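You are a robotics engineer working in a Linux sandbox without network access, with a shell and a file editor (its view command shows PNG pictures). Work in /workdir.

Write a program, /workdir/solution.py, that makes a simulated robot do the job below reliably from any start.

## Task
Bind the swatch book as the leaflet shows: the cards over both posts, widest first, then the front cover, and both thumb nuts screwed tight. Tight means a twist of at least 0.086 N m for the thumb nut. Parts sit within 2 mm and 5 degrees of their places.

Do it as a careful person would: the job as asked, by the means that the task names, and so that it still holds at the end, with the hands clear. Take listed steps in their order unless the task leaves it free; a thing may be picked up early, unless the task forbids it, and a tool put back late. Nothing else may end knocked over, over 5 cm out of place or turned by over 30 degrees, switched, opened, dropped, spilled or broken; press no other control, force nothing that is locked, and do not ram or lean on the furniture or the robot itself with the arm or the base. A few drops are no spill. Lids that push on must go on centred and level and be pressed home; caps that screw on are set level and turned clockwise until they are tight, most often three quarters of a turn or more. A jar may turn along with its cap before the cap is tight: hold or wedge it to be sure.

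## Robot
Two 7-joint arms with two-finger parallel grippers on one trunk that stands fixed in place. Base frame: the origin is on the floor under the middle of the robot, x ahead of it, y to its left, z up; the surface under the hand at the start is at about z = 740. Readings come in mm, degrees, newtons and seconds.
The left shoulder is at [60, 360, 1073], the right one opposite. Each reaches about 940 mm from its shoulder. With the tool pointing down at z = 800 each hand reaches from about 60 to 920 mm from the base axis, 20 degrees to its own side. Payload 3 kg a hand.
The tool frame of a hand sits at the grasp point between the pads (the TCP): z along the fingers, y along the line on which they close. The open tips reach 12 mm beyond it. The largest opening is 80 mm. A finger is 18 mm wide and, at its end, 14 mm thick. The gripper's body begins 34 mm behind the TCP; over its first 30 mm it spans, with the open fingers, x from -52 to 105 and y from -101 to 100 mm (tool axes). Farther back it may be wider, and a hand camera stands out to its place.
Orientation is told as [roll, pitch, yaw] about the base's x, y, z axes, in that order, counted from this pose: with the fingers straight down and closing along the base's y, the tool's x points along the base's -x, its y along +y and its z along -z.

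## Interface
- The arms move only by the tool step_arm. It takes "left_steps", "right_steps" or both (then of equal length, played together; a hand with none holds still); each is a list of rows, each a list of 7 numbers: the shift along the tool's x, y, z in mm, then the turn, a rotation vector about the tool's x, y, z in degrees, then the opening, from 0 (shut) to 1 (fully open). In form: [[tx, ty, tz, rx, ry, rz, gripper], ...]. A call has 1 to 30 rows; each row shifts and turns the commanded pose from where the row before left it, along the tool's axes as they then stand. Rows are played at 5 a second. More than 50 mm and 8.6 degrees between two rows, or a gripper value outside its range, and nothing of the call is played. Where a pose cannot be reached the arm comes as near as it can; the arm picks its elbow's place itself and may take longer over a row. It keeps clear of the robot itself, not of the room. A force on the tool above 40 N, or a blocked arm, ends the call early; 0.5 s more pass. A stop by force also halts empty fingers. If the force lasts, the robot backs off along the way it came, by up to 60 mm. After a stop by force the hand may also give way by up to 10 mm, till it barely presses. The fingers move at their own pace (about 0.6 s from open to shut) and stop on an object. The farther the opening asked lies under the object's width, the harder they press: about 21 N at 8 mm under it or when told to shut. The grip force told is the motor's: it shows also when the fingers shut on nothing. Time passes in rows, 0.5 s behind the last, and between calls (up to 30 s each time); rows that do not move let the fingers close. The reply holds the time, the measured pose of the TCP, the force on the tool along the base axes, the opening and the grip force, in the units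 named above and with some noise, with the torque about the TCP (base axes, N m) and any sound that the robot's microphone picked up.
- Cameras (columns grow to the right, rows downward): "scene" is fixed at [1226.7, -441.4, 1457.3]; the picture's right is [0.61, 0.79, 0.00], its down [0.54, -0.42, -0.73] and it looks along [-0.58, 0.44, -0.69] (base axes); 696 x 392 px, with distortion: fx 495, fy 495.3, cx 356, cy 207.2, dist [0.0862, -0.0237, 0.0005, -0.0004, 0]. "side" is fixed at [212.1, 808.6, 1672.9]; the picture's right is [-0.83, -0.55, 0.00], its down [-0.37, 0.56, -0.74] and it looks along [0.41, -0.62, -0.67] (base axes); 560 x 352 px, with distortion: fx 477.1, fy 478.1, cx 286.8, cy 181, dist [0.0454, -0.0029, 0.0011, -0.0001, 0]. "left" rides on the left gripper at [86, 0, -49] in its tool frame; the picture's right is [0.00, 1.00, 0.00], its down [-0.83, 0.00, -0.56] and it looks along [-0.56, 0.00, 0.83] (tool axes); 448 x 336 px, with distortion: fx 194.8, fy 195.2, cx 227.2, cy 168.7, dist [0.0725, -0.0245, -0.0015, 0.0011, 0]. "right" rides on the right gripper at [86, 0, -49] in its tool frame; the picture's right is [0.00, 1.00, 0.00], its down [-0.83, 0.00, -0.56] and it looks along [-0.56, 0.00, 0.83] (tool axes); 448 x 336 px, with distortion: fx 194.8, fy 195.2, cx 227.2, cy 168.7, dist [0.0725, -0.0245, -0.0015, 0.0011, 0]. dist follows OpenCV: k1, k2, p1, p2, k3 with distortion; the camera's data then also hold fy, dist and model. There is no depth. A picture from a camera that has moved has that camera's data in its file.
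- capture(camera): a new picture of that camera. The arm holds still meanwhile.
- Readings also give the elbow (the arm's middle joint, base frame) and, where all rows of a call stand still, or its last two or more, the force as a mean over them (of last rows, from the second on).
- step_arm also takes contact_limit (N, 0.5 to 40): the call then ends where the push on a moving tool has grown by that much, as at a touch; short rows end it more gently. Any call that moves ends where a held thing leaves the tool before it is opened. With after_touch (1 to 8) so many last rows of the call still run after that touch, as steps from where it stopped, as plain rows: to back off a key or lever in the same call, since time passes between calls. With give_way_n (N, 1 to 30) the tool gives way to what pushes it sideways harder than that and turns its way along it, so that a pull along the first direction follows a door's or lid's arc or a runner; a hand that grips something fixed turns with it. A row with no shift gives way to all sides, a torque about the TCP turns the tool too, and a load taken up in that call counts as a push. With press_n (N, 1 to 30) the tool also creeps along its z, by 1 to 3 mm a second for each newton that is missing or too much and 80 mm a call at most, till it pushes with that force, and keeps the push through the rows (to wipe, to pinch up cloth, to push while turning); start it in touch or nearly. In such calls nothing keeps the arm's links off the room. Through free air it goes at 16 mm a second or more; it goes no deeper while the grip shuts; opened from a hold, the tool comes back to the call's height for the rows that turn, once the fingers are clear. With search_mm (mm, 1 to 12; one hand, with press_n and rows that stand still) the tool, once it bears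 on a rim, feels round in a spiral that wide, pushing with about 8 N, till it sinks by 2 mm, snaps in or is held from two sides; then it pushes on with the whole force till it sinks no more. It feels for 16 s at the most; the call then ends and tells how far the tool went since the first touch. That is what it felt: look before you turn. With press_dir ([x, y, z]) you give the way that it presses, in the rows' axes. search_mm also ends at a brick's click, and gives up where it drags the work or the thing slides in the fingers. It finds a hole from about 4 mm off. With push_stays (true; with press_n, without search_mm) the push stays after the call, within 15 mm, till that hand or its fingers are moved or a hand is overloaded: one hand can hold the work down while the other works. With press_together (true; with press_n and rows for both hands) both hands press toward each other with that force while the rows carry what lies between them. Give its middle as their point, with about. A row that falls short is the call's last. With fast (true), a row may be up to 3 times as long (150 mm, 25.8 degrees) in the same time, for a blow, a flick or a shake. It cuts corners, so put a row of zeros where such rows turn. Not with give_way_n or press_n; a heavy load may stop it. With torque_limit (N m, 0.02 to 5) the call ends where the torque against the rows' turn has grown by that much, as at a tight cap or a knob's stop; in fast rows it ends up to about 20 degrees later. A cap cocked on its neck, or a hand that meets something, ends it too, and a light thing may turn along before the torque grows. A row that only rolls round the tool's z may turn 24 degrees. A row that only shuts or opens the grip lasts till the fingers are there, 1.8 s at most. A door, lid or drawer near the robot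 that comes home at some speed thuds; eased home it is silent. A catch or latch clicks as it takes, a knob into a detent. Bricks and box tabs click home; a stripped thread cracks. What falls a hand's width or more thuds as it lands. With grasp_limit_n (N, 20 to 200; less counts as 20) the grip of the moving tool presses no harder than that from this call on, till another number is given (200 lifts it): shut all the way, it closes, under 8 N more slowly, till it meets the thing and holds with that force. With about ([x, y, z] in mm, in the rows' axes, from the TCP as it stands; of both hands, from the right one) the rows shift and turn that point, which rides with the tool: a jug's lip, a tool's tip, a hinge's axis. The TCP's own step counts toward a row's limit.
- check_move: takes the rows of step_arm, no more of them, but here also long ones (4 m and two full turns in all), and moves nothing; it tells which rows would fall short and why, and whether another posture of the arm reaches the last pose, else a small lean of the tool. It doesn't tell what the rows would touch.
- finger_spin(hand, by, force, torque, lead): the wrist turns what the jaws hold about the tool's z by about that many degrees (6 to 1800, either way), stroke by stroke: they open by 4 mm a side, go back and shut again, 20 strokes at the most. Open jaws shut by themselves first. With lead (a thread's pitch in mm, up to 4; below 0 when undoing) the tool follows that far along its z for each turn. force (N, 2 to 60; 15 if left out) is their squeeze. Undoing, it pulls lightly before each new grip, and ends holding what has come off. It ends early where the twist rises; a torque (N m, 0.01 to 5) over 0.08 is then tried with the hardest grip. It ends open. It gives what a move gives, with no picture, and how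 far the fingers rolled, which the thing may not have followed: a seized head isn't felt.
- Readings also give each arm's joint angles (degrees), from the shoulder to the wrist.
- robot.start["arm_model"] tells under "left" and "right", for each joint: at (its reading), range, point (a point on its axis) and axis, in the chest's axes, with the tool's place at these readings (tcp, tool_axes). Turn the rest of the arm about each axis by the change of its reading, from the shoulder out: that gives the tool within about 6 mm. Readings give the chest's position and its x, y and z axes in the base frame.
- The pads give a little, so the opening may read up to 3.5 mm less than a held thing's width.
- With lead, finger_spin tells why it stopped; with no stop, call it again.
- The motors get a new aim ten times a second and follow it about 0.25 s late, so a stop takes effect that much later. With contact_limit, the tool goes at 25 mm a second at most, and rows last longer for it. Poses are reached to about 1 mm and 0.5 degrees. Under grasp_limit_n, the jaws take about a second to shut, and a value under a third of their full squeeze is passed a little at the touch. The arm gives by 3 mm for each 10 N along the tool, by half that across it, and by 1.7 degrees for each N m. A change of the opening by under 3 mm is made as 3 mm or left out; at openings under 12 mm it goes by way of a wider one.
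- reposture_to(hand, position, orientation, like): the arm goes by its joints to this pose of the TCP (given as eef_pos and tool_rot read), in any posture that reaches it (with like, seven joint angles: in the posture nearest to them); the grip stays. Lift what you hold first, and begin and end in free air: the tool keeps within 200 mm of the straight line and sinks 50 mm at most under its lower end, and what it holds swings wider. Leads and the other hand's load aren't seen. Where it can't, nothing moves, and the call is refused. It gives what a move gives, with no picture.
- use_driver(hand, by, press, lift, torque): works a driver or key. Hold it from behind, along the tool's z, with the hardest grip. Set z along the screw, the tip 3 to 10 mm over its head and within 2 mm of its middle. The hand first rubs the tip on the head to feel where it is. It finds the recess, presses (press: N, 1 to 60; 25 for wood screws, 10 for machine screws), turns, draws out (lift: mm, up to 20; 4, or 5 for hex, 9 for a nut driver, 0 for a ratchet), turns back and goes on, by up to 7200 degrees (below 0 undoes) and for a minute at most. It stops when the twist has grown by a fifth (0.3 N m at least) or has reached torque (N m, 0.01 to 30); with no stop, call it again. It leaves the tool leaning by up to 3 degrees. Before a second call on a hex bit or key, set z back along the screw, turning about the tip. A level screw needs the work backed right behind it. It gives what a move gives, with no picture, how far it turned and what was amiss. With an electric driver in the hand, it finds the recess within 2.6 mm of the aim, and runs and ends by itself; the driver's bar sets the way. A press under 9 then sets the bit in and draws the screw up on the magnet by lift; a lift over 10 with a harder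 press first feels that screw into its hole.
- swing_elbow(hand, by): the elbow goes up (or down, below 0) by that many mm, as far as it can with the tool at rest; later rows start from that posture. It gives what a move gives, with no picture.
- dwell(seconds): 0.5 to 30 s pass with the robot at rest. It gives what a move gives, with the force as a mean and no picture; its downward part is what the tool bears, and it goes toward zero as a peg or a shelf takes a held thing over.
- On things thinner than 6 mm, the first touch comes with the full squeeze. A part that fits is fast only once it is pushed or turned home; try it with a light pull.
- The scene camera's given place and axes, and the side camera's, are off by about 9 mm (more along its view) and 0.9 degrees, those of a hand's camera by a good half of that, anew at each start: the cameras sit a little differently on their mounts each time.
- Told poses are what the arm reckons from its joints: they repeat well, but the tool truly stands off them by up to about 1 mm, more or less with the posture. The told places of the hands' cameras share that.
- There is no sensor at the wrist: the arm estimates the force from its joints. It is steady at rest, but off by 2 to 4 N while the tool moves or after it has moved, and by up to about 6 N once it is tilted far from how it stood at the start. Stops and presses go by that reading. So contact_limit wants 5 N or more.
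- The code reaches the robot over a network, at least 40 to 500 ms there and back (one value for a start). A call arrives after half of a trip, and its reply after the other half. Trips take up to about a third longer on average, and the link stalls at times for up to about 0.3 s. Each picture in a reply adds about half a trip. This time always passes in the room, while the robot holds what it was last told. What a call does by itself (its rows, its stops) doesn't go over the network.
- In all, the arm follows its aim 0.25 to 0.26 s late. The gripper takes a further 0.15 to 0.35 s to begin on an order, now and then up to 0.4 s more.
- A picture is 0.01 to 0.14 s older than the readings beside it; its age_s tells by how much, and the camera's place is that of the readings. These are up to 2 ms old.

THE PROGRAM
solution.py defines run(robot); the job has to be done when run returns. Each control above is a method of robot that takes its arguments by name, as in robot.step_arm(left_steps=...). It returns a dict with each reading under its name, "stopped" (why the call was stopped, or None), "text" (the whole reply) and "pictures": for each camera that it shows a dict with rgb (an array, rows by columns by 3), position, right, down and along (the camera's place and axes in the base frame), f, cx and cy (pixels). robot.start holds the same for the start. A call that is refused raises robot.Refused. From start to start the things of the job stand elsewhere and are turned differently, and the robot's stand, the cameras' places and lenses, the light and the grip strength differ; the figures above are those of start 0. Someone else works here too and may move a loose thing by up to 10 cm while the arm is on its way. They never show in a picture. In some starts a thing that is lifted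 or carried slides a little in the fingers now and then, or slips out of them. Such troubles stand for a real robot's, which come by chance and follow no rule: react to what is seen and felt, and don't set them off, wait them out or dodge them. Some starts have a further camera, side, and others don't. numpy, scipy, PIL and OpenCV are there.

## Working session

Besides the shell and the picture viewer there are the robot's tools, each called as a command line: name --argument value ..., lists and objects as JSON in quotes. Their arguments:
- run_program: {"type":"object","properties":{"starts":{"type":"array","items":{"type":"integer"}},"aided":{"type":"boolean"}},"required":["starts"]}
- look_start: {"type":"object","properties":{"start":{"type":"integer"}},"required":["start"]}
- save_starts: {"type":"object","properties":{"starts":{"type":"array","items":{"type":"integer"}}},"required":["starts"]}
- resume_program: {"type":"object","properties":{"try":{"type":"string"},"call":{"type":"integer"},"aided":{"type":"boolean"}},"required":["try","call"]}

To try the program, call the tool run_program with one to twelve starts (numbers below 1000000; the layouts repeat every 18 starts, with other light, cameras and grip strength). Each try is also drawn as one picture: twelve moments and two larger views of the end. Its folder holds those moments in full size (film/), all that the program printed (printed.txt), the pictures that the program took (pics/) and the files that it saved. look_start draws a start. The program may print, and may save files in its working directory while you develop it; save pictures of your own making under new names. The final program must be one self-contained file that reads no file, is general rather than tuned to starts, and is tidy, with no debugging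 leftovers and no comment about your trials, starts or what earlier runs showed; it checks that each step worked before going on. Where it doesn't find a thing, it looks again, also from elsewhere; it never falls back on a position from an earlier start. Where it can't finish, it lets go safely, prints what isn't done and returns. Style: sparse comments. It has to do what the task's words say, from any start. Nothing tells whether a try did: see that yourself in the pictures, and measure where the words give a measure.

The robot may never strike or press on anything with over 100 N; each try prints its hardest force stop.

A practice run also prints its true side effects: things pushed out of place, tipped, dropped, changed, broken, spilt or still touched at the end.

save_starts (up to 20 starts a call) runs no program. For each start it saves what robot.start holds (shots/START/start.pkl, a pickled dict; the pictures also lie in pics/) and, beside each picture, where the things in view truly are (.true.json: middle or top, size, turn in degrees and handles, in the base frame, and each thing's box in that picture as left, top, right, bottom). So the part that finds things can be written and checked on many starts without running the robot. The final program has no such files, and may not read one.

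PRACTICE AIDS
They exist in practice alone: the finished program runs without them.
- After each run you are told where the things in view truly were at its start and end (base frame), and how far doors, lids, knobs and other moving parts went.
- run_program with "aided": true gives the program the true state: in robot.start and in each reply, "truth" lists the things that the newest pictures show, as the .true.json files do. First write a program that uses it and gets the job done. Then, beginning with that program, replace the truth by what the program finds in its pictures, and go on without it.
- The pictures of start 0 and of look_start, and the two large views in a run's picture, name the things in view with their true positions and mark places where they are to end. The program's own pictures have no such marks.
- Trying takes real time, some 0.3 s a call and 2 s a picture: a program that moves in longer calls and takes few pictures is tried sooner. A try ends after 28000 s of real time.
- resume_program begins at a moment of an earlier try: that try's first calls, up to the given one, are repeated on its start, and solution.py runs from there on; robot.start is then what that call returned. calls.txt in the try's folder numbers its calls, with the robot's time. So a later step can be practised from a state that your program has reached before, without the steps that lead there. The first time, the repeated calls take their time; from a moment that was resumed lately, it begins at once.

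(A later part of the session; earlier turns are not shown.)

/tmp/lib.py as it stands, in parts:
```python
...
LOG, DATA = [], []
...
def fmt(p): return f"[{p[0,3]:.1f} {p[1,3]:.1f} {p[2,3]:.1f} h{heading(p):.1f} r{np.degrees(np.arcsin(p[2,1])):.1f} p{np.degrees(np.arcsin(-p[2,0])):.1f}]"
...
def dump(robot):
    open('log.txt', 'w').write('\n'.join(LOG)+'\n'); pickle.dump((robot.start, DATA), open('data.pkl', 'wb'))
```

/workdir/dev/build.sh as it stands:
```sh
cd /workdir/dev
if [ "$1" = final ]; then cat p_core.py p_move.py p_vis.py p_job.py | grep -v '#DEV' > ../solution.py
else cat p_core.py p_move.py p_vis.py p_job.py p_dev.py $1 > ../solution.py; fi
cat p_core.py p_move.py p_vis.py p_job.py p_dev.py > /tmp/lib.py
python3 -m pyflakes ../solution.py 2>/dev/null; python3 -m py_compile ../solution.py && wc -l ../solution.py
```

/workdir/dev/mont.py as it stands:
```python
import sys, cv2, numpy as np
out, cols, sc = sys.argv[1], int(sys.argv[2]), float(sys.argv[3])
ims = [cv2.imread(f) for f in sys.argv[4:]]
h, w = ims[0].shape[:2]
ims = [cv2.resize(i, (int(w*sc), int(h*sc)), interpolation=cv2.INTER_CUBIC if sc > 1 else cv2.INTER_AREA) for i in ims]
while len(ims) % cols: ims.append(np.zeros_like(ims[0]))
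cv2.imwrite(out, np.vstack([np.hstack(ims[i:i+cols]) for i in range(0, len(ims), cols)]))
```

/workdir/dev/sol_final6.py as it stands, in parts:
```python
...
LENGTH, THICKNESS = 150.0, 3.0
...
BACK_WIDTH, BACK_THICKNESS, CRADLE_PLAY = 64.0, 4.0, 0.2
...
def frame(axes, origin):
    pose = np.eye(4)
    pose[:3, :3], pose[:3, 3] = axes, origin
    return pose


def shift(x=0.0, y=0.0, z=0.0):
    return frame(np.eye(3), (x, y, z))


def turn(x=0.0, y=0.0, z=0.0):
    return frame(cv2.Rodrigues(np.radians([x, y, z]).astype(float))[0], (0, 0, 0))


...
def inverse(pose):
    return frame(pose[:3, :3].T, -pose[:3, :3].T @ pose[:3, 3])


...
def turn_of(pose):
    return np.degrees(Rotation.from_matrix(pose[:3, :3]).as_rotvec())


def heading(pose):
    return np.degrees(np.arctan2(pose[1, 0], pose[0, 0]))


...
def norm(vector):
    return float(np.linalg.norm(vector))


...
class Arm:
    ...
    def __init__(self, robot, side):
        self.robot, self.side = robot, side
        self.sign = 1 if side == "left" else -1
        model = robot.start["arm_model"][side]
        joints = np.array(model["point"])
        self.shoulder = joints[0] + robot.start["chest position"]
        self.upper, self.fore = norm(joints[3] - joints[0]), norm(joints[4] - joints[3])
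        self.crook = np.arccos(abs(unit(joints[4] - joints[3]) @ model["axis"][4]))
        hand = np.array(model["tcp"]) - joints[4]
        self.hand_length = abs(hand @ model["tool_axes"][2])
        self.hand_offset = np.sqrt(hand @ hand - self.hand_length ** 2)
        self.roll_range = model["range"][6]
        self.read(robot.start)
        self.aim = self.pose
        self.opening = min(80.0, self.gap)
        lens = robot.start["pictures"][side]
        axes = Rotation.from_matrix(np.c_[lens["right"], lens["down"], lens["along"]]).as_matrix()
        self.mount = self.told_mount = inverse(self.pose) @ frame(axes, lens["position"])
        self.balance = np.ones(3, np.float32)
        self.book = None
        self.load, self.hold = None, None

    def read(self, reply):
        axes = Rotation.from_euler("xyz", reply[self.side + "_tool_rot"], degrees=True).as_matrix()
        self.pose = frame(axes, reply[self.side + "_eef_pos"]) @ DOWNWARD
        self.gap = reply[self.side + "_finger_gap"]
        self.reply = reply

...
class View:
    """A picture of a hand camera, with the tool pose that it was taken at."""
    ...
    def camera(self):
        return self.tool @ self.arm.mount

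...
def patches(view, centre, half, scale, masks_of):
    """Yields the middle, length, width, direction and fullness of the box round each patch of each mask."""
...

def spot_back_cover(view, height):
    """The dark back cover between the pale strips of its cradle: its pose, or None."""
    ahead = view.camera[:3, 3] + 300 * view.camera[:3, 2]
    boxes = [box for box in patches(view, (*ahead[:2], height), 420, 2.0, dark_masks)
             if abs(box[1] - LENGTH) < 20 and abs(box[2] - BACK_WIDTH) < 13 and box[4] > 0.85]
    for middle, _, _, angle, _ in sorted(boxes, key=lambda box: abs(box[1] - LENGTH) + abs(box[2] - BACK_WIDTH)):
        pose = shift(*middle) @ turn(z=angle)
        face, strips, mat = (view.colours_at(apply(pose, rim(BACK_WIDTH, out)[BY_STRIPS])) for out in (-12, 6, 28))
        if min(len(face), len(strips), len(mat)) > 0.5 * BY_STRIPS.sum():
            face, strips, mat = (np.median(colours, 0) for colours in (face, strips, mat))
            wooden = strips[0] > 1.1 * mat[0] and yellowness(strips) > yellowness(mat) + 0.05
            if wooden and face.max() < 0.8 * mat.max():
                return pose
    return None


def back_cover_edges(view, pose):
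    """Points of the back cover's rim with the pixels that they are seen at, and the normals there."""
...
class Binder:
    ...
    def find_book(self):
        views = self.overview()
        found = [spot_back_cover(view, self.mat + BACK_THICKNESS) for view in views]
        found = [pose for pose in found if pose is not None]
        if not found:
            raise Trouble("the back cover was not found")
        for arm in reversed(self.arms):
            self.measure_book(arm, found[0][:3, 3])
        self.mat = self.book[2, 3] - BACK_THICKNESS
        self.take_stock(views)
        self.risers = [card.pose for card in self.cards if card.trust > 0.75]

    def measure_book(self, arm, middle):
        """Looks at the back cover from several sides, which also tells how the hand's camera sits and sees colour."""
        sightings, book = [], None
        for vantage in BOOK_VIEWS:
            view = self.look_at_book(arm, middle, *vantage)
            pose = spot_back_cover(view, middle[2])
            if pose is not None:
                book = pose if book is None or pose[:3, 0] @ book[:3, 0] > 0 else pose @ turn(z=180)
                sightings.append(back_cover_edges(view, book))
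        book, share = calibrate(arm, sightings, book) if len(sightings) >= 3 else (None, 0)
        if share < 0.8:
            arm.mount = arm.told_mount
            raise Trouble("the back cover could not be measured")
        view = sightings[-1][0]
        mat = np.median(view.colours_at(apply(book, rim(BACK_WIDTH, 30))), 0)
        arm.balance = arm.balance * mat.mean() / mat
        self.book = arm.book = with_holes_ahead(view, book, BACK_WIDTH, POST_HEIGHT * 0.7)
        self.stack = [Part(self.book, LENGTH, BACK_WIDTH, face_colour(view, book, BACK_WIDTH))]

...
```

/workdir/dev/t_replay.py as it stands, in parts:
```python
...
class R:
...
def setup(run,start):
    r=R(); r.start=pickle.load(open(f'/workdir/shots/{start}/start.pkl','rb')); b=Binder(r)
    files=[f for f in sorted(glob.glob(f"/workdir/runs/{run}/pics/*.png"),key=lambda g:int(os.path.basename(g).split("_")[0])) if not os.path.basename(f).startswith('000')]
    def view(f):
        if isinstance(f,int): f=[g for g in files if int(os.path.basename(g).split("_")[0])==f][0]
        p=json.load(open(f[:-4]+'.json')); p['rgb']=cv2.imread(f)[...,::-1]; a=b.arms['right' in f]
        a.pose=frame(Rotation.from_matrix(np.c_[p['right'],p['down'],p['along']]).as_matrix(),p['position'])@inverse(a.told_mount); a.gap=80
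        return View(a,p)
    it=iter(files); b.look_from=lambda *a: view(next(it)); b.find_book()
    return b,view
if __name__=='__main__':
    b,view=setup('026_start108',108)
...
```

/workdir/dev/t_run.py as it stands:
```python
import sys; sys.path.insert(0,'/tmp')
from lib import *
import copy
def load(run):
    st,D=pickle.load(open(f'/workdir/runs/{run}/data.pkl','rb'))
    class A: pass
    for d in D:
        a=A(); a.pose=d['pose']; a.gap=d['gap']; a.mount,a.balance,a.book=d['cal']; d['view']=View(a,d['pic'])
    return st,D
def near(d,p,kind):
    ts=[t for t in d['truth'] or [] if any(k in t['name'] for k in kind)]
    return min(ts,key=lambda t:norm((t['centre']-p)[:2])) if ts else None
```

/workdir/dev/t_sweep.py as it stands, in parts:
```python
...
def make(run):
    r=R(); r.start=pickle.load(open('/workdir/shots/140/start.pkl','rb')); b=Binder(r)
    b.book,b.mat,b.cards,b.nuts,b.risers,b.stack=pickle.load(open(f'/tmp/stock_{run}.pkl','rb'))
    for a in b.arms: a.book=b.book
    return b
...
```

run_program --starts '[480014,513,514,517,518,520,523,526,528,6016,81003,350009]'

```text
start 480014: the program ran to its end; ended at 1133 s after 417 calls; force stops 0; side effects: none; picture: runs/045_start480014/film.png
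truly, at the start (base frame, mm): purple swatch card middle [760.0, -155.0, 755.0], turned 0.0 degrees; orange swatch card middle [665.0, 345.0, 755.0], turned -90.0 degrees; green swatch card middle [855.0, 345.0, 755.0], turned -90.0 degrees; yellow swatch card middle [760.0, -245.0, 755.0], turned 0.0 degrees; red swatch card middle [760.0, -65.0, 755.0], turned 0.0 degrees; front cover middle [760.0, 345.0, 755.0], turned -90.0 degrees; thumb nut middle [682.0, 162.0, 752.0], turned 132.0 degrees; thumb nut middle [675.0, 48.0, 752.0], turned -90.0 degrees; swatch project board middle [760.0, 95.0, 747.0], turned -90.0 degrees; back cover middle [790.0, 95.0, 761.0], turned -90.0 degrees
truly, at the end (base frame, mm): purple swatch card middle [792.0, 94.0, 751.0], turned -90.0 degrees; orange swatch card middle [795.0, 94.0, 754.0], turned -90.0 degrees; green swatch card middle [797.0, 94.0, 757.0], turned -90.0 degrees; yellow swatch card middle [800.0, 94.0, 760.0], turned -90.0 degrees; red swatch card middle [802.0, 94.0, 763.0], turned -90.0 degrees; front cover middle [805.0, 95.0, 766.0], turned -90.0 degrees; thumb nut middle [810.0, 146.0, 774.0], turned 101.0 degrees; thumb nut middle [809.0, 42.0, 774.0], turned -125.0 degrees; swatch project board middle [760.0, 95.0, 747.0], turned -90.0 degrees; back cover middle [790.0, 95.0, 761.0], turned -90.0 degrees
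The swatch book is bound.

start 513: the program ran to its end; ended at 1005 s after 416 calls; force stops 0; side effects: none; picture: runs/045_start513/film.png
truly, at the start (base frame, mm): purple swatch card middle [760.0, -305.0, 755.0], turned 0.0 degrees; orange swatch card middle [665.0, 195.0, 755.0], turned -90.0 degrees; green swatch card middle [855.0, 195.0, 755.0], turned -90.0 degrees; yellow swatch card middle [760.0, -395.0, 755.0], turned 0.0 degrees; red swatch card middle [760.0, -215.0, 755.0], turned 0.0 degrees; front cover middle [760.0, 195.0, 755.0], turned -90.0 degrees; thumb nut middle [675.0, -8.0, 752.0], turned -90.0 degrees; thumb nut middle [678.0, -71.0, 752.0], turned 41.0 degrees; swatch project board middle [760.0, -55.0, 747.0], turned -90.0 degrees; back cover middle [790.0, -55.0, 761.0], turned -90.0 degrees
truly, at the end (base frame, mm): purple swatch card middle [793.0, -55.0, 751.0], turned -91.0 degrees; orange swatch card middle [795.0, -55.0, 754.0], turned -91.0 degrees; green swatch card middle [798.0, -55.0, 757.0], turned -91.0 degrees; yellow swatch card middle [800.0, -55.0, 760.0], turned -91.0 degrees; red swatch card middle [803.0, -55.0, 763.0], turned -91.0 degrees; front cover middle [806.0, -55.0, 766.0], turned -91.0 degrees; thumb nut middle [810.0, -4.0, 774.0], turned -122.0 degrees; thumb nut middle [809.0, -108.0, 774.0], turned 5.0 degrees; swatch project board middle [760.0, -55.0, 747.0], turned -90.0 degrees; back cover middle [790.0, -55.0, 761.0], turned -90.0 degrees
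The swatch book is bound.

start 514: the program ran to its end; ended at 894 s after 402 calls; force stops 0; side effects: none; picture: runs/045_start514/film.png
truly, at the start (base frame, mm): purple swatch card middle [710.0, -255.0, 755.0], turned 0.0 degrees; orange swatch card middle [615.0, 245.0, 755.0], turned -90.0 degrees; green swatch card middle [805.0, 245.0, 755.0], turned -90.0 degrees; yellow swatch card middle [710.0, -345.0, 755.0], turned 0.0 degrees; red swatch card middle [710.0, -165.0, 755.0], turned 0.0 degrees; front cover middle [710.0, 245.0, 755.0], turned -90.0 degrees; thumb nut middle [625.0, 42.0, 752.0], turned -90.0 degrees; thumb nut middle [642.0, -28.0, 752.0], turned -70.0 degrees; swatch project board middle [710.0, -5.0, 747.0], turned -90.0 degrees; back cover middle [740.0, -5.0, 761.0], turned -90.0 degrees
truly, at the end (base frame, mm): purple swatch card middle [743.0, -6.0, 751.0], turned -90.0 degrees; orange swatch card middle [745.0, -6.0, 754.0], turned -90.0 degrees; green swatch card middle [748.0, -6.0, 757.0], turned -90.0 degrees; yellow swatch card middle [750.0, -6.0, 760.0], turned -90.0 degrees; red swatch card middle [753.0, -6.0, 763.0], turned -90.0 degrees; front cover middle [756.0, -6.0, 766.0], turned -90.0 degrees; thumb nut middle [760.0, 46.0, 774.0], turned -123.0 degrees; thumb nut middle [760.0, -58.0, 774.0], turned -107.0 degrees
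The swatch book is bound.

start 517: the program ran to its end; ended at 966 s after 415 calls; force stops 0; side effects: none; picture: runs/045_start517/film.png
truly, at the start (base frame, mm): purple swatch card middle [710.0, -255.0, 755.0], turned 0.0 degrees; orange swatch card middle [615.0, 245.0, 755.0], turned -90.0 degrees; green swatch card middle [805.0, 245.0, 755.0], turned -90.0 degrees; yellow swatch card middle [710.0, -345.0, 755.0], turned 0.0 degrees; red swatch card middle [710.0, -165.0, 755.0], turned 0.0 degrees; front cover middle [710.0, 245.0, 755.0], turned -90.0 degrees; thumb nut middle [625.0, 42.0, 752.0], turned -90.0 degrees; thumb nut middle [632.0, -29.0, 752.0], turned 131.0 degrees; swatch project board middle [710.0, -5.0, 747.0], turned -90.0 degrees; back cover middle [740.0, -5.0, 761.0], turned -90.0 degrees
truly, at the end (base frame, mm): purple swatch card middle [742.0, -5.0, 751.0], turned -90.0 degrees; orange swatch card middle [745.0, -6.0, 754.0], turned -90.0 degrees; green swatch card middle [747.0, -6.0, 757.0], turned -90.0 degrees; yellow swatch card middle [749.0, -6.0, 760.0], turned -90.0 degrees; red swatch card middle [753.0, -6.0, 763.0], turned -90.0 degrees; front cover middle [755.0, -6.0, 766.0], turned -90.0 degrees; thumb nut middle [760.0, 47.0, 774.0], turned -121.0 degrees; thumb nut middle [759.0, -57.0, 774.0], turned 98.0 degrees
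The swatch book is bound.

start 518: the program ran to its end; ended at 1110 s after 419 calls; force stops 0; side effects: none; picture: runs/045_start518/film.png
truly, at the start (base frame, mm): purple swatch card middle [760.0, -155.0, 755.0], turned 0.0 degrees; orange swatch card middle [665.0, 345.0, 755.0], turned -90.0 degrees; green swatch card middle [855.0, 345.0, 755.0], turned -90.0 degrees; yellow swatch card middle [760.0, -245.0, 755.0], turned 0.0 degrees; red swatch card middle [760.0, -65.0, 755.0], turned 0.0 degrees; front cover middle [760.0, 345.0, 755.0], turned -90.0 degrees; thumb nut middle [671.0, 125.0, 752.0], turned -122.0 degrees; thumb nut middle [683.0, 62.0, 752.0], turned -16.0 degrees; swatch project board middle [760.0, 95.0, 747.0], turned -90.0 degrees; back cover middle [790.0, 95.0, 761.0], turned -90.0 degrees
truly, at the end (base frame, mm): purple swatch card middle [792.0, 94.0, 751.0], turned -90.0 degrees; orange swatch card middle [795.0, 94.0, 754.0], turned -90.0 degrees; green swatch card middle [798.0, 94.0, 757.0], turned -90.0 degrees; yellow swatch card middle [800.0, 94.0, 760.0], turned -90.0 degrees; red swatch card middle [803.0, 94.0, 763.0], turned -90.0 degrees; front cover middle [806.0, 94.0, 766.0], turned -90.0 degrees; thumb nut middle [810.0, 146.0, 774.0], turned -157.0 degrees; thumb nut middle [810.0, 42.0, 774.0], turned -57.0 degrees; swatch project board middle [760.0, 94.0, 747.0], turned -90.0 degrees; back cover middle [790.0, 94.0, 761.0], turned -90.0 degrees
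The swatch book is bound.

start 520: the program ran to its end; ended at 967 s after 405 calls; force stops 0; side effects: none; picture: runs/045_start520/film.png
truly, at the start (base frame, mm): purple swatch card middle [710.0, -205.0, 755.0], turned 0.0 degrees; orange swatch card middle [615.0, 295.0, 755.0], turned -90.0 degrees; green swatch card middle [805.0, 295.0, 755.0], turned -90.0 degrees; yellow swatch card middle [710.0, -295.0, 755.0], turned 0.0 degrees; red swatch card middle [710.0, -115.0, 755.0], turned 0.0 degrees; front cover middle [710.0, 295.0, 755.0], turned -90.0 degrees; thumb nut middle [625.0, 92.0, 752.0], turned -90.0 degrees; thumb nut middle [625.0, -2.0, 752.0], turned -90.0 degrees; swatch project board middle [710.0, 45.0, 747.0], turned -90.0 degrees; back cover middle [740.0, 45.0, 761.0], turned -90.0 degrees
truly, at the end (base frame, mm): purple swatch card middle [742.0, 44.0, 751.0], turned -90.0 degrees; orange swatch card middle [746.0, 45.0, 754.0], turned -90.0 degrees; green swatch card middle [748.0, 45.0, 757.0], turned -90.0 degrees; yellow swatch card middle [750.0, 45.0, 760.0], turned -90.0 degrees; red swatch card middle [753.0, 45.0, 763.0], turned -90.0 degrees; front cover middle [755.0, 45.0, 766.0], turned -90.0 degrees; thumb nut middle [760.0, 97.0, 774.0], turned -124.0 degrees; thumb nut middle [759.0, -7.0, 774.0], turned -119.0 degrees; swatch project board middle [710.0, 45.0, 747.0], turned -90.0 degrees; back cover middle [740.0, 45.0, 761.0], turned -90.0 degrees
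The swatch book is bound.

start 523: the program ran to its end; ended at 1178 s after 465 calls; force stops 0; side effects: none; picture: runs/045_start523/film.png
truly, at the start (base frame, mm): purple swatch card middle [760.0, -155.0, 755.0], turned 0.0 degrees; orange swatch card middle [665.0, 345.0, 755.0], turned -90.0 degrees; green swatch card middle [855.0, 345.0, 755.0], turned -90.0 degrees; yellow swatch card middle [760.0, -245.0, 755.0], turned 0.0 degrees; red swatch card middle [760.0, -65.0, 755.0], turned 0.0 degrees; front cover middle [760.0, 345.0, 755.0], turned -90.0 degrees; thumb nut middle [667.0, 128.0, 752.0], turned 95.0 degrees; thumb nut middle [664.0, 49.0, 752.0], turned 69.0 degrees
truly, at the end (base frame, mm): purple swatch card middle [793.0, 94.0, 751.0], turned -90.0 degrees; orange swatch card middle [796.0, 94.0, 754.0], turned -90.0 degrees; green swatch card middle [798.0, 94.0, 757.0], turned -90.0 degrees; yellow swatch card middle [800.0, 94.0, 760.0], turned -90.0 degrees; red swatch card middle [802.0, 94.0, 763.0], turned -90.0 degrees; front cover middle [805.0, 94.0, 766.0], turned -90.0 degrees; thumb nut middle [810.0, 146.0, 774.0], turned 65.0 degrees; thumb nut middle [809.0, 42.0, 774.0], turned 35.0 degrees; swatch project board middle [760.0, 95.0, 747.0], turned -90.0 degrees; back cover middle [790.0, 94.0, 761.0], turned -90.0 degrees
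Setback with the 58 mm card: stopped in row 9 (left hand): the held thing left the tool.
Setback with the 43 mm card: stopped in row 5 (left hand): the held thing left the tool.
Setback with the 43 mm card: stopped in row 5 (left hand): the held thing left the tool.
The swatch book is bound.

start 526: the program ran to its end; ended at 1136 s after 538 calls; force stops 0; side effects: none; picture: runs/045_start526/film.png
truly, at the start (base frame, mm): purple swatch card middle [710.0, -255.0, 755.0], turned 0.0 degrees; orange swatch card middle [615.0, 245.0, 755.0], turned -90.0 degrees; green swatch card middle [805.0, 245.0, 755.0], turned -90.0 degrees; yellow swatch card middle [710.0, -345.0, 755.0], turned 0.0 degrees; red swatch card middle [710.0, -165.0, 755.0], turned 0.0 degrees; front cover middle [710.0, 245.0, 755.0], turned -90.0 degrees; thumb nut middle [625.0, 42.0, 752.0], turned -90.0 degrees; thumb nut middle [638.0, -42.0, 752.0], turned 125.0 degrees; swatch project board middle [710.0, -5.0, 747.0], turned -90.0 degrees; back cover middle [740.0, -5.0, 761.0], turned -90.0 degrees
truly, at the end (base frame, mm): purple swatch card middle [742.0, -6.0, 751.0], turned -90.0 degrees; orange swatch card middle [745.0, -6.0, 754.0], turned -91.0 degrees; green swatch card middle [747.0, -6.0, 757.0], turned -90.0 degrees; yellow swatch card middle [750.0, -6.0, 760.0], turned -90.0 degrees; red swatch card middle [752.0, -6.0, 763.0], turned -90.0 degrees; front cover middle [756.0, -6.0, 766.0], turned -90.0 degrees; thumb nut middle [760.0, 47.0, 774.0], turned -124.0 degrees; thumb nut middle [759.0, -57.0, 774.0], turned 89.0 degrees
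Setback with finding the back cover: the back cover could not be measured.
Setback with finding the back cover: the back cover could not be measured.
Setback with finding the back cover: the back cover was not found.
Setback with finding the back cover: the back cover could not be measured.
Setback with finding the back cover: the back cover could not be measured.
Setback with finding the back cover: the back cover could not be measured.
Setback with finding the back cover: the back cover was not found.
Setback with finding the back cover: the back cover could not be measured.
Setback with finding the back cover: the back cover could not be measured.
Setback with finding the back cover: the back cover could not be measured.
Setback with finding the back cover: the back cover was not found.
The swatch book is bound.

start 528: the program ran to its end; ended at 1063 s after 406 calls; force stops 0; side effects: none; picture: runs/045_start528/film.png
truly, at the start (base frame, mm): purple swatch card middle [710.0, -255.0, 755.0], turned 0.0 degrees; orange swatch card middle [615.0, 245.0, 755.0], turned -90.0 degrees; green swatch card middle [805.0, 245.0, 755.0], turned -90.0 degrees; yellow swatch card middle [710.0, -345.0, 755.0], turned 0.0 degrees; red swatch card middle [710.0, -165.0, 755.0], turned 0.0 degrees; front cover middle [710.0, 245.0, 755.0], turned -90.0 degrees; thumb nut middle [613.0, 26.0, 752.0], turned 146.0 degrees; thumb nut middle [616.0, -71.0, 752.0], turned -117.0 degrees; swatch project board middle [710.0, -5.0, 747.0], turned -90.0 degrees; back cover middle [740.0, -5.0, 761.0], turned -90.0 degrees
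truly, at the end (base frame, mm): purple swatch card middle [743.0, -5.0, 751.0], turned -90.0 degrees; orange swatch card middle [745.0, -5.0, 754.0], turned -90.0 degrees; green swatch card middle [747.0, -5.0, 757.0], turned -90.0 degrees; yellow swatch card middle [750.0, -5.0, 760.0], turned -90.0 degrees; red swatch card middle [752.0, -5.0, 763.0], turned -90.0 degrees; front cover middle [755.0, -5.0, 766.0], turned -90.0 degrees; thumb nut middle [760.0, 46.0, 774.0], turned 110.0 degrees; thumb nut middle [759.0, -58.0, 774.0], turned -155.0 degrees
The swatch book is bound.

start 6016: the program ran to its end; ended at 992 s after 407 calls; force stops 0; side effects: none; picture: runs/045_start6016/film.png
truly, at the start (base frame, mm): purple swatch card middle [710.0, -255.0, 755.0], turned 0.0 degrees; orange swatch card middle [615.0, 245.0, 755.0], turned -90.0 degrees; green swatch card middle [805.0, 245.0, 755.0], turned -90.0 degrees; yellow swatch card middle [710.0, -345.0, 755.0], turned 0.0 degrees; red swatch card middle [710.0, -165.0, 755.0], turned 0.0 degrees; front cover middle [710.0, 245.0, 755.0], turned -90.0 degrees; thumb nut middle [625.0, 42.0, 752.0], turned -90.0 degrees; thumb nut middle [638.0, -42.0, 752.0], turned 125.0 degrees; swatch project board middle [710.0, -5.0, 747.0], turned -90.0 degrees
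truly, at the end (base frame, mm): purple swatch card middle [742.0, -6.0, 751.0], turned -90.0 degrees; orange swatch card middle [745.0, -6.0, 754.0], turned -90.0 degrees; green swatch card middle [747.0, -6.0, 757.0], turned -90.0 degrees; yellow swatch card middle [750.0, -6.0, 760.0], turned -90.0 degrees; red swatch card middle [752.0, -6.0, 763.0], turned -90.0 degrees; front cover middle [756.0, -6.0, 766.0], turned -90.0 degrees; thumb nut middle [760.0, 46.0, 774.0], turned -124.0 degrees; thumb nut middle [759.0, -58.0, 774.0], turned 89.0 degrees
The swatch book is bound.

start 81003: the program ran to its end; ended at 996 s after 413 calls; force stops 0; side effects: none; picture: runs/045_start81003/film.png
truly, at the start (base frame, mm): purple swatch card middle [710.0, -255.0, 755.0], turned 0.0 degrees; orange swatch card middle [615.0, 245.0, 755.0], turned -90.0 degrees; green swatch card middle [805.0, 245.0, 755.0], turned -90.0 degrees; yellow swatch card middle [710.0, -345.0, 755.0], turned 0.0 degrees; red swatch card middle [710.0, -165.0, 755.0], turned 0.0 degrees; front cover middle [710.0, 245.0, 755.0], turned -90.0 degrees; thumb nut middle [625.0, 42.0, 752.0], turned -90.0 degrees; thumb nut middle [616.0, -31.0, 752.0], turned -131.0 degrees; swatch project board middle [710.0, -5.0, 747.0], turned -90.0 degrees
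truly, at the end (base frame, mm): purple swatch card middle [742.0, -6.0, 751.0], turned -90.0 degrees; orange swatch card middle [745.0, -6.0, 754.0], turned -90.0 degrees; green swatch card middle [747.0, -6.0, 757.0], turned -90.0 degrees; yellow swatch card middle [750.0, -6.0, 760.0], turned -90.0 degrees; red swatch card middle [752.0, -5.0, 763.0], turned -90.0 degrees; front cover middle [756.0, -6.0, 766.0], turned -90.0 degrees; thumb nut middle [760.0, 46.0, 774.0], turned -130.0 degrees; thumb nut middle [760.0, -58.0, 774.0], turned -173.0 degrees
Setback with the first thumb nut: stopped in row 8 (left hand): the held thing left the tool.
The swatch book is bound.

start 350009: the program ran to its end; ended at 918 s after 398 calls; force stops 0; side effects: none; picture: runs/045_start350009/film.png
truly, at the start (base frame, mm): purple swatch card middle [710.0, -255.0, 755.0], turned 0.0 degrees; orange swatch card middle [615.0, 245.0, 755.0], turned -90.0 degrees; green swatch card middle [805.0, 245.0, 755.0], turned -90.0 degrees; yellow swatch card middle [710.0, -345.0, 755.0], turned 0.0 degrees; red swatch card middle [710.0, -165.0, 755.0], turned 0.0 degrees; front cover middle [710.0, 245.0, 755.0], turned -90.0 degrees; thumb nut middle [632.0, 50.0, 752.0], turned -36.0 degrees; thumb nut middle [641.0, -26.0, 752.0], turned -70.0 degrees; swatch project board middle [710.0, -5.0, 747.0], turned -90.0 degrees; back cover middle [740.0, -5.0, 761.0], turned -90.0 degrees
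truly, at the end (base frame, mm): purple swatch card middle [742.0, -5.0, 751.0], turned -90.0 degrees; orange swatch card middle [745.0, -5.0, 754.0], turned -90.0 degrees; green swatch card middle [747.0, -5.0, 757.0], turned -90.0 degrees; yellow swatch card middle [750.0, -5.0, 760.0], turned -90.0 degrees; red swatch card middle [752.0, -5.0, 763.0], turned -90.0 degrees; front cover middle [755.0, -5.0, 766.0], turned -90.0 degrees; thumb nut middle [760.0, 47.0, 774.0], turned -66.0 degrees; thumb nut middle [759.0, -57.0, 774.0], turned -103.0 degrees
The swatch book is bound.
```

```bash
cd /workdir; P=runs/045_start526/pics; F=$(ls $P | grep png | grep -v ^000 | sort -n | head -12 | sed "s|^|$P/|"); echo $F | sed "s|$P/||g"; python3 dev/mont.py /tmp/m.png 4 0.8 $F; grep -n "^def back_cover_edges" -A62 dev/p_vis.py
```

```text
003_left.png 007_right.png 010_right.png 012_right.png 015_right.png 017_right.png 022_left.png 026_right.png 029_right.png 031_right.png 034_right.png 036_right.png
327:def back_cover_edges(view, pose):
328-    """Points of the back cover's rim with the pixels that they are seen at, and the normals there."""
329-    points = rim(BACK_WIDTH, CRADLE_PLAY)[BY_STRIPS]
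330-    normals = seen_normals(view, pose, points, OUTWARD[BY_STRIPS])
331-    likeness = like_colour(face_colour(view, pose, BACK_WIDTH))
332-
333-    def placed(values):
334-        return apply(pose @ nudge(values), points)
335-    values, _ = fit_outline([view], lambda *_: (placed, normals), likeness, (20, 20, 20, 2, 2, 10), (12, 6, 3))
336-    found, _, good = view.edges(placed(values), normals, 1.5, likeness)
337-    return view, points[good], found[good], normals[good]
338-
339-
340-def calibrate(arm, sightings, book):
341-    """Fits the camera's place on the hand and the back cover's pose; returns the pose and the share that agrees."""
342-    def moved(values):
343-        return arm.told_mount @ nudge(values[:6]), book @ shift(*values[6:9]) @ turn(z=values[9])
344-
345-    def misses(mount, pose):
346-        return np.concatenate([((view.project(apply(pose, points), view.tool @ mount) - found) * normals).sum(1)
347-                               for view, points, found, normals in sightings])
348-    values, doubt = np.zeros(10), np.array([6, 6, 6, 0.7, 0.7, 0.7, 50, 50, 4, 20])
349-    for scale in (20, 2, 0.6, 0.4):
350-        if scale < 1 and abs(values[8]) < 10:  # the table's given height is surer than the pictures
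351-            doubt[8] = 0.1
352-        values = values + solve(lambda step: np.r_[softened(misses(*moved(values + step)), scale),
353-                                                   (values + step) / doubt], 10)
354-    arm.mount, pose = moved(values)
355-    return pose, np.mean(abs(misses(arm.mount, pose)) < 1.2)
356-
357-
358-# ---------------------------------------------------------------- nuts and posts
359-
360-Brass = namedtuple("Brass", "top axis share")
361-
362-
363-class Nut(Part):
364-    """Its pose is as if it stood upright about its middle; its axis points away from its bore."""
365-
366-    def __init__(self, top, axis=UP, trust=1.0):
367-        super().__init__(shift(*top), NUT_WIDTH, NUT_WIDTH, trust=trust)
368-        self.axis = axis
369-
370-    @property
371-    def top(self):
372-        return self.pose[:3, 3]
373-
374-    def tipped(self):
375-        return self.axis[2] < np.cos(np.radians(7))
376-
377-    def caps(self, post):
378-        return norm((self.top - post)[:2]) < 6 and self.axis[2] > 0.95
379-
380-
381-def fit_brass(views, top, shape, doubt, reaches=(7, 4, 2), slant=(0, 0)):
382-    """Refines a brass cylinder of that radius and height; with five doubts, it may tip about its middle."""
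383-    half = shape[1] / 2 * UP
384-    body = np.vstack([shape[0] * RING + half, shape[0] * RING - half])
385-
386-    def placed(values):
387-        return shift(*top - half + values[:3]) @ turn(*slant) @ turn(*values[3:])
388-
389-    def outline(view, values):
```

View /tmp/m.png

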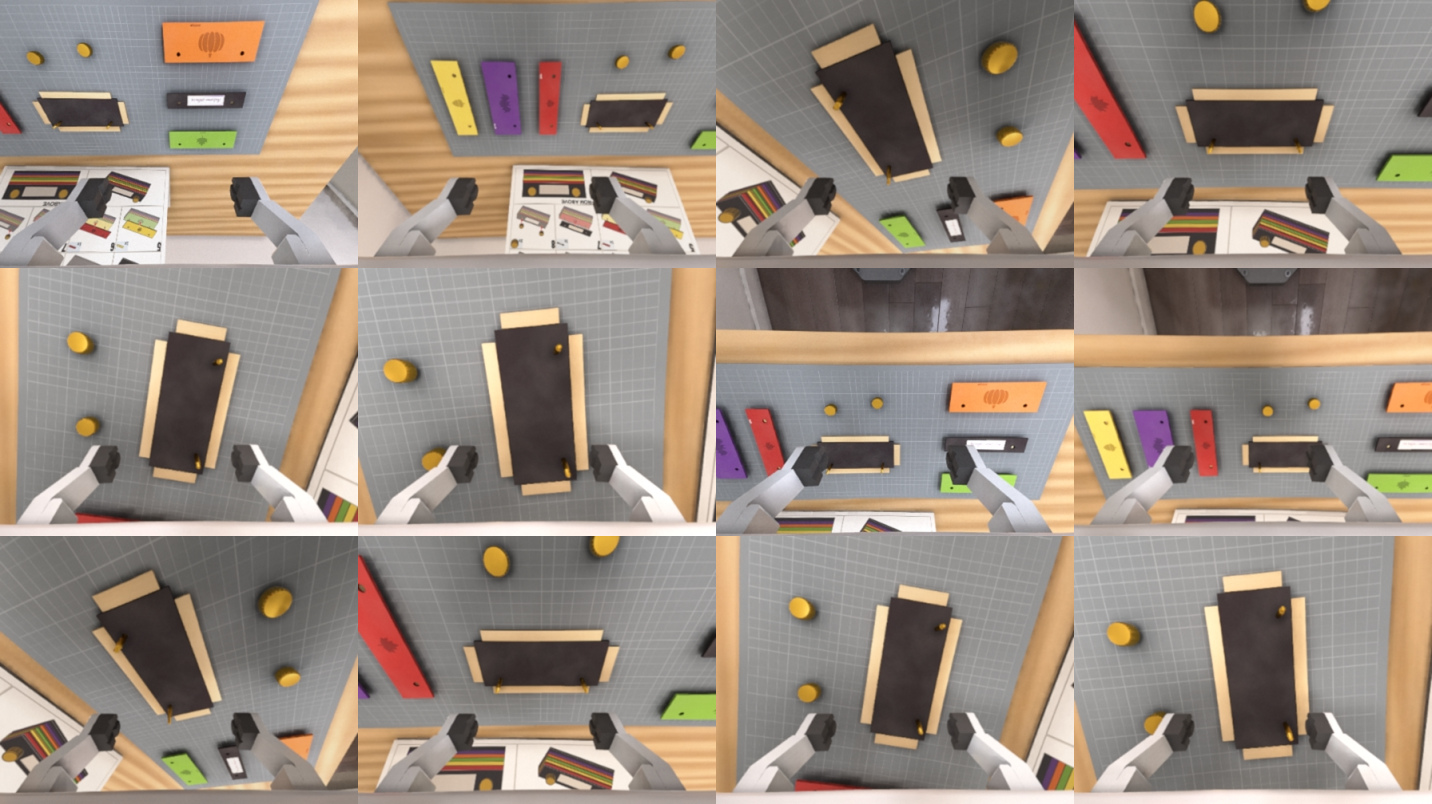

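```bash
cd /workdir; sh dev/build.sh >/dev/null; cp dev/sol_final6.py solution.py; cd dev; cat > t_526.py <<'E'
from t_replay import *
def raw(run):
    r=R(); r.start=pickle.load(open(f'/workdir/shots/140/start.pkl','rb')); b=Binder(r)
    files=[f for f in sorted(glob.glob(f"/workdir/runs/{run}/pics/*.png"),key=lambda g:int(os.path.basename(g).split("_")[0])) if not os.path.basename(f).startswith('000')]
    def view(f):
        p=json.load(open(f[:-4]+'.json')); p['rgb']=cv2.imread(f)[...,::-1]; a=b.arms['right' in f]
        a.pose=frame(Rotation.from_matrix(np.c_[p['right'],p['down'],p['along']]).as_matrix(),p['position'])@inverse(a.told_mount); a.gap=80
        return View(a,p)
    return b,view,files
if __name__=='__main__':
    b,view,files=raw('045_start526')
    for f in files[:12]:
        v=view(f); p=spot_back_cover(v,750.)
        ahead=v.camera[:3,3]+300*v.camera[:3,2]
        bx=[(round(x[1]),round(x[2]),round(x[4],2)) for x in patches(v,(*ahead[:2],750.),420,2.0,dark_masks) if norm(x[0][:2]-[740,-5])<35]
        print(os.path.basename(f),p is not None and fmt(p),bx)
    it=iter(files); b.look_from=lambda *a: view(next(it))
    for k in range(12):
        LOG.clear()
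        try: b.find_book()
        except Trouble as e: print(e, end=' ')
        print([l[:100] for l in LOG[:2]])
    for a in b.arms: d=inverse(a.told_mount)@a.mount; print(a.side,d[:3,3],turn_of(d))
E
python3 t_526.py
```

```text
003_left.png [732.8 -9.2 750.0 h90.0 r0.0 p-0.0] [(15, 13, 0.85), (95, 55, 0.74), (143, 61, 1.0), (145, 63, 0.98), (149, 65, 0.98)]
007_right.png [737.3 -24.9 750.0 h90.0 r0.0 p-0.0] [(125, 53, 0.76), (137, 59, 0.97), (139, 61, 0.98), (143, 67, 0.94)]
010_right.png False [(127, 57, 0.91), (131, 61, 0.91), (136, 97, 0.8), (197, 157, 0.74), (256, 182, 0.76)]
012_right.png [737.8 -11.8 750.0 h90.0 r0.0 p-0.0] [(131, 55, 0.97), (131, 57, 1.0), (137, 61, 0.98)]
015_right.png [733.5 -2.9 750.0 h89.1 r0.0 p-0.0] [(91, 51, 0.78), (129, 55, 0.97), (134, 57, 0.98)]
017_right.png False [(51, 49, 0.89), (127, 53, 0.97), (130, 57, 0.96), (181, 113, 0.71)]
022_left.png False [(17, 11, 0.8), (59, 37, 0.77), (167, 61, 0.84), (173, 61, 0.86), (175, 65, 0.85), (187, 73, 0.84)]
026_right.png False [(143, 91, 0.82), (145, 93, 0.83), (150, 97, 0.83)]
029_right.png False [(127, 57, 0.91), (129, 61, 0.92), (196, 162, 0.74), (264, 175, 0.77)]
031_right.png [736.4 -11.4 750.0 h90.0 r0.0 p-0.0] [(127, 55, 0.96), (131, 57, 1.0), (135, 61, 0.97), (139, 73, 0.91)]
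034_right.png [733.3 -3.3 750.0 h90.0 r0.0 p-0.0] [(127, 53, 0.87), (129, 55, 0.98), (131, 61, 0.97)]
036_right.png False [(31, 15, 0.67), (55, 49, 0.83), (127, 53, 0.97), (129, 57, 0.95)]
the back cover could not be measured ['calibrated right 2 0 False [0. 0. 0.]']
the back cover was not found []
the back cover could not be measured ['calibrated right 1 0 False [0. 0. 0.]']
the back cover could not be measured ['calibrated right 2 0 False [0. 0. 0.]']
the back cover could not be measured ['calibrated right 2 0 False [0. 0. 0.]']
the back cover was not found []
the back cover could not be measured ['calibrated right 1 0 False [0. 0. 0.]']
the back cover could not be measured ['calibrated right 2 0 False [0. 0. 0.]']
the back cover could not be measured ['calibrated right 2 0 False [0. 0. 0.]']
the back cover was not found []
the back cover could not be measured ['calibrated right 1 0 False [0. 0. 0.]']
['calibrated right 3 0.96 [740.6 -5.4 750.0 h90.0 r0.0 p-0.0] [  3.8    2.39 -18.25]', 'calibrated left 4 1.0 [739.7 -5.6 750.0 h90.1 r0.0 p-0.0] [ 7.12  3.81 -5.74]']
left [ 7.12  3.81 -5.74] [-0.5   0.35 -0.03]
right [  3.8    2.39 -18.25] [-0.4   0.4   0.08]
```

```bash
cd /workdir; cat > dev/t_cal.py <<'E'
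import os; os.environ['OMP_NUM_THREADS']='1'
from t_526 import *
from multiprocessing import Pool
def one(arg):
    run,d=arg
    b,view0,files=raw(run); true=[a.told_mount for a in b.arms]
    def view(f):
        p=json.load(open(f[:-4]+'.json')); p['rgb']=cv2.imread(f)[...,::-1]; k='right' in f; a=b.arms[k]
        a.pose=frame(Rotation.from_matrix(np.c_[p['right'],p['down'],p['along']]).as_matrix(),p['position'])@inverse(true[k]); a.gap=80
        return View(a,p)
    for a in b.arms: a.mount=a.told_mount=a.told_mount@shift(z=d)
    if 'start526' in run:
        k=next(i for i in range(6,200) if all('left' in f for f in files[i:i+4])); files=files[:6]+files[k:k+4]
    it=iter(files); b.look_from=lambda *a: view(next(it)); b.take_stock=lambda v:None; LOG.clear()
    try: b.find_book()
    except Exception as e: return None
    return [np.r_[a.book[:3,3],heading(a.book),a.mount[:3,3],float(l.split()[2]),float(l.split()[3])] for a,l in zip(b.arms,LOG[::-1])]
if __name__=='__main__':
    runs=[os.path.basename(r) for k in ('041','043','044','045') for r in sorted(glob.glob(f'/workdir/runs/{k}_*'))]
    ds=(0,-22,-14,14,22); args=[(r,d) for r in runs for d in ds]
    res=dict(zip(args,Pool(2).map(one,args))); pickle.dump(res,open(f'/tmp/cal_{sys.argv[1]}.pkl','wb'))
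    old=pickle.load(open('/tmp/cal_old.pkl','rb'))
    for d in ds:
        ok=[r for r in runs if res[r,d] is not None]
        D=np.array([abs(np.array(res[r,d])-np.array(old[r,0] or res[r,0] or res[r,d])).max(0)[:7] for r in ok])
        print(d,'failed',len(runs)-len(ok),[r[9:] for r in runs if r not in ok][:6],'3 views',sum(min(x[7] for x in res[r,d])<4 for r in ok),'min share',min(x[8] for r in ok for x in res[r,d]),'max diff',D.max(0).round(2))
E
cd dev; time python3 t_cal.py old; cd ..
python3 - <<'E'
p='dev/p_vis.py'; s=open(p).read()
old=s[s.index('def spot_back_cover'):s.index('        face, strips, mat = (view.colours_at')]
new='''def spot_back_cover(view, height):
    """The dark back cover between the pale strips of its cradle: its pose, as far off as its size tells, or None."""
    eye = view.camera[:3, 3]
    ahead = eye + 300 * view.camera[:3, 2]
    boxes = [box for box in patches(view, (*ahead[:2], height), 420, 2.0, dark_masks)
             if abs(box[1] - LENGTH) < 45 and abs(box[2] * LENGTH / box[1] - BACK_WIDTH) < 11 and box[4] > 0.85]
    boxes.sort(key=lambda box: abs(box[1] - LENGTH) + abs(box[2] - BACK_WIDTH))
    for middle, length, _, angle, _ in boxes:
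        pose = shift(*eye + (middle - eye) * LENGTH / length) @ turn(z=angle)
'''
open(p,'w').write(s.replace(old,new))
p='dev/p_job.py'; s=open(p).read()
a="            self.measure_book(arm, found[0][:3, 3])\n"; assert a in s
s=s.replace(a,"            self.measure_book(arm, np.r_[found[0][:2, 3], self.mat + BACK_THICKNESS])\n")
a="                sightings.append(back_cover_edges(view, book))\n"; assert a in s
s=s.replace(a,a+"                book = shift(z=middle[2] - book[2, 3]) @ book\n")
open(p,'w').write(s)
E
sh dev/build.sh >/dev/null; cp dev/sol_final6.py solution.py; cd dev; python3 t_cal.py new
```

```text
0 failed 1 ['526'] 3 views 0 min share 0.95 max diff [0. 0. 0. 0. 0. 0. 0.]
-22 failed 31 ['203', '205', '206', '209', '212', '215'] 3 views 6 min share 1.0 max diff [0.16 0.26 0.02 0.32 0.46 0.85 0.49]
-14 failed 15 ['203', '205', '206', '212', '215', '203'] 3 views 4 min share 0.99 max diff [0.15 0.26 0.01 0.46 0.44 0.58 0.33]
14 failed 23 ['200', '201', '207', '208', '7778', '306'] 3 views 6 min share 0.9 max diff [0.38 0.4  0.01 0.55 0.92 1.29 0.61]
22 failed 47 ['200', '201', '203', '205', '206', '207'] 3 views 1 min share 0.82 max diff [7.78 7.74 7.48 0.33 7.6  7.29 7.17]
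0 failed 0 [] 3 views 0 min share 1.0 max diff [0.15 0.26 0.   0.26 0.51 0.52 0.39]
-22 failed 0 [] 3 views 1 min share 1.0 max diff [0.15 0.26 0.01 0.26 0.48 0.49 0.47]
-14 failed 0 [] 3 views 1 min share 0.99 max diff [0.15 0.26 0.01 0.26 0.49 0.5  0.45]
14 failed 0 [] 3 views 0 min share 0.96 max diff [0.15 0.26 0.01 0.3  0.52 0.7  0.43]
22 failed 0 [] 3 views 0 min share 0.96 max diff [0.15 0.26 0.01 0.26 0.53 0.55 0.45]
real	1m30.826s
user	2m51.318s
sys	0m8.148s
```

```bash
cd /workdir; python3 - <<'E'
import pickle,numpy as np
for k in ('old','new'):
    R=pickle.load(open(f'/tmp/cal_{k}.pkl','rb'))
    A=np.array([v for (r,d),v in R.items() if d==0 and v is not None]).reshape(-1,9)
    h=A[:,3]%180-90; ex=(A[:,0]-740+25)%50-25; ey=(A[:,1]+5+25)%50-25
    print(k,len(A),'heading',h.mean().round(3),h.std().round(3),abs(h).max().round(2),'x',ex.mean().round(2),ex.std().round(3),'y',ey.mean().round(2),ey.std().round(3))
E
sh dev/build.sh final; cp solution.py dev/sol_final7.py; diff dev/sol_final6.py solution.py; awk 'length>120' solution.py | wc -l
```

```text
old 94 heading -0.022 0.306 0.83 x -0.09 0.652 y -0.13 0.762
new 96 heading -0.031 0.303 0.83 x -0.09 0.649 y -0.13 0.754
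1425 ../solution.py
573,574c573,575
<     """The dark back cover between the pale strips of its cradle: its pose, or None."""
<     ahead = view.camera[:3, 3] + 300 * view.camera[:3, 2]
---
>     """The dark back cover between the pale strips of its cradle: its pose, as far off as its size tells, or None."""
>     eye = view.camera[:3, 3]
>     ahead = eye + 300 * view.camera[:3, 2]
576,578c577,580
<              if abs(box[1] - LENGTH) < 20 and abs(box[2] - BACK_WIDTH) < 13 and box[4] > 0.85]
<     for middle, _, _, angle, _ in sorted(boxes, key=lambda box: abs(box[1] - LENGTH) + abs(box[2] - BACK_WIDTH)):
<         pose = shift(*middle) @ turn(z=angle)
---
>              if abs(box[1] - LENGTH) < 45 and abs(box[2] * LENGTH / box[1] - BACK_WIDTH) < 11 and box[4] > 0.85]
>     boxes.sort(key=lambda box: abs(box[1] - LENGTH) + abs(box[2] - BACK_WIDTH))
>     for middle, length, _, angle, _ in boxes:
>         pose = shift(*eye + (middle - eye) * LENGTH / length) @ turn(z=angle)
892c894
<             self.measure_book(arm, found[0][:3, 3])
---
>             self.measure_book(arm, np.r_[found[0][:2, 3], self.mat + BACK_THICKNESS])
905a908
>                 book = shift(z=middle[2] - book[2, 3]) @ book
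0
```

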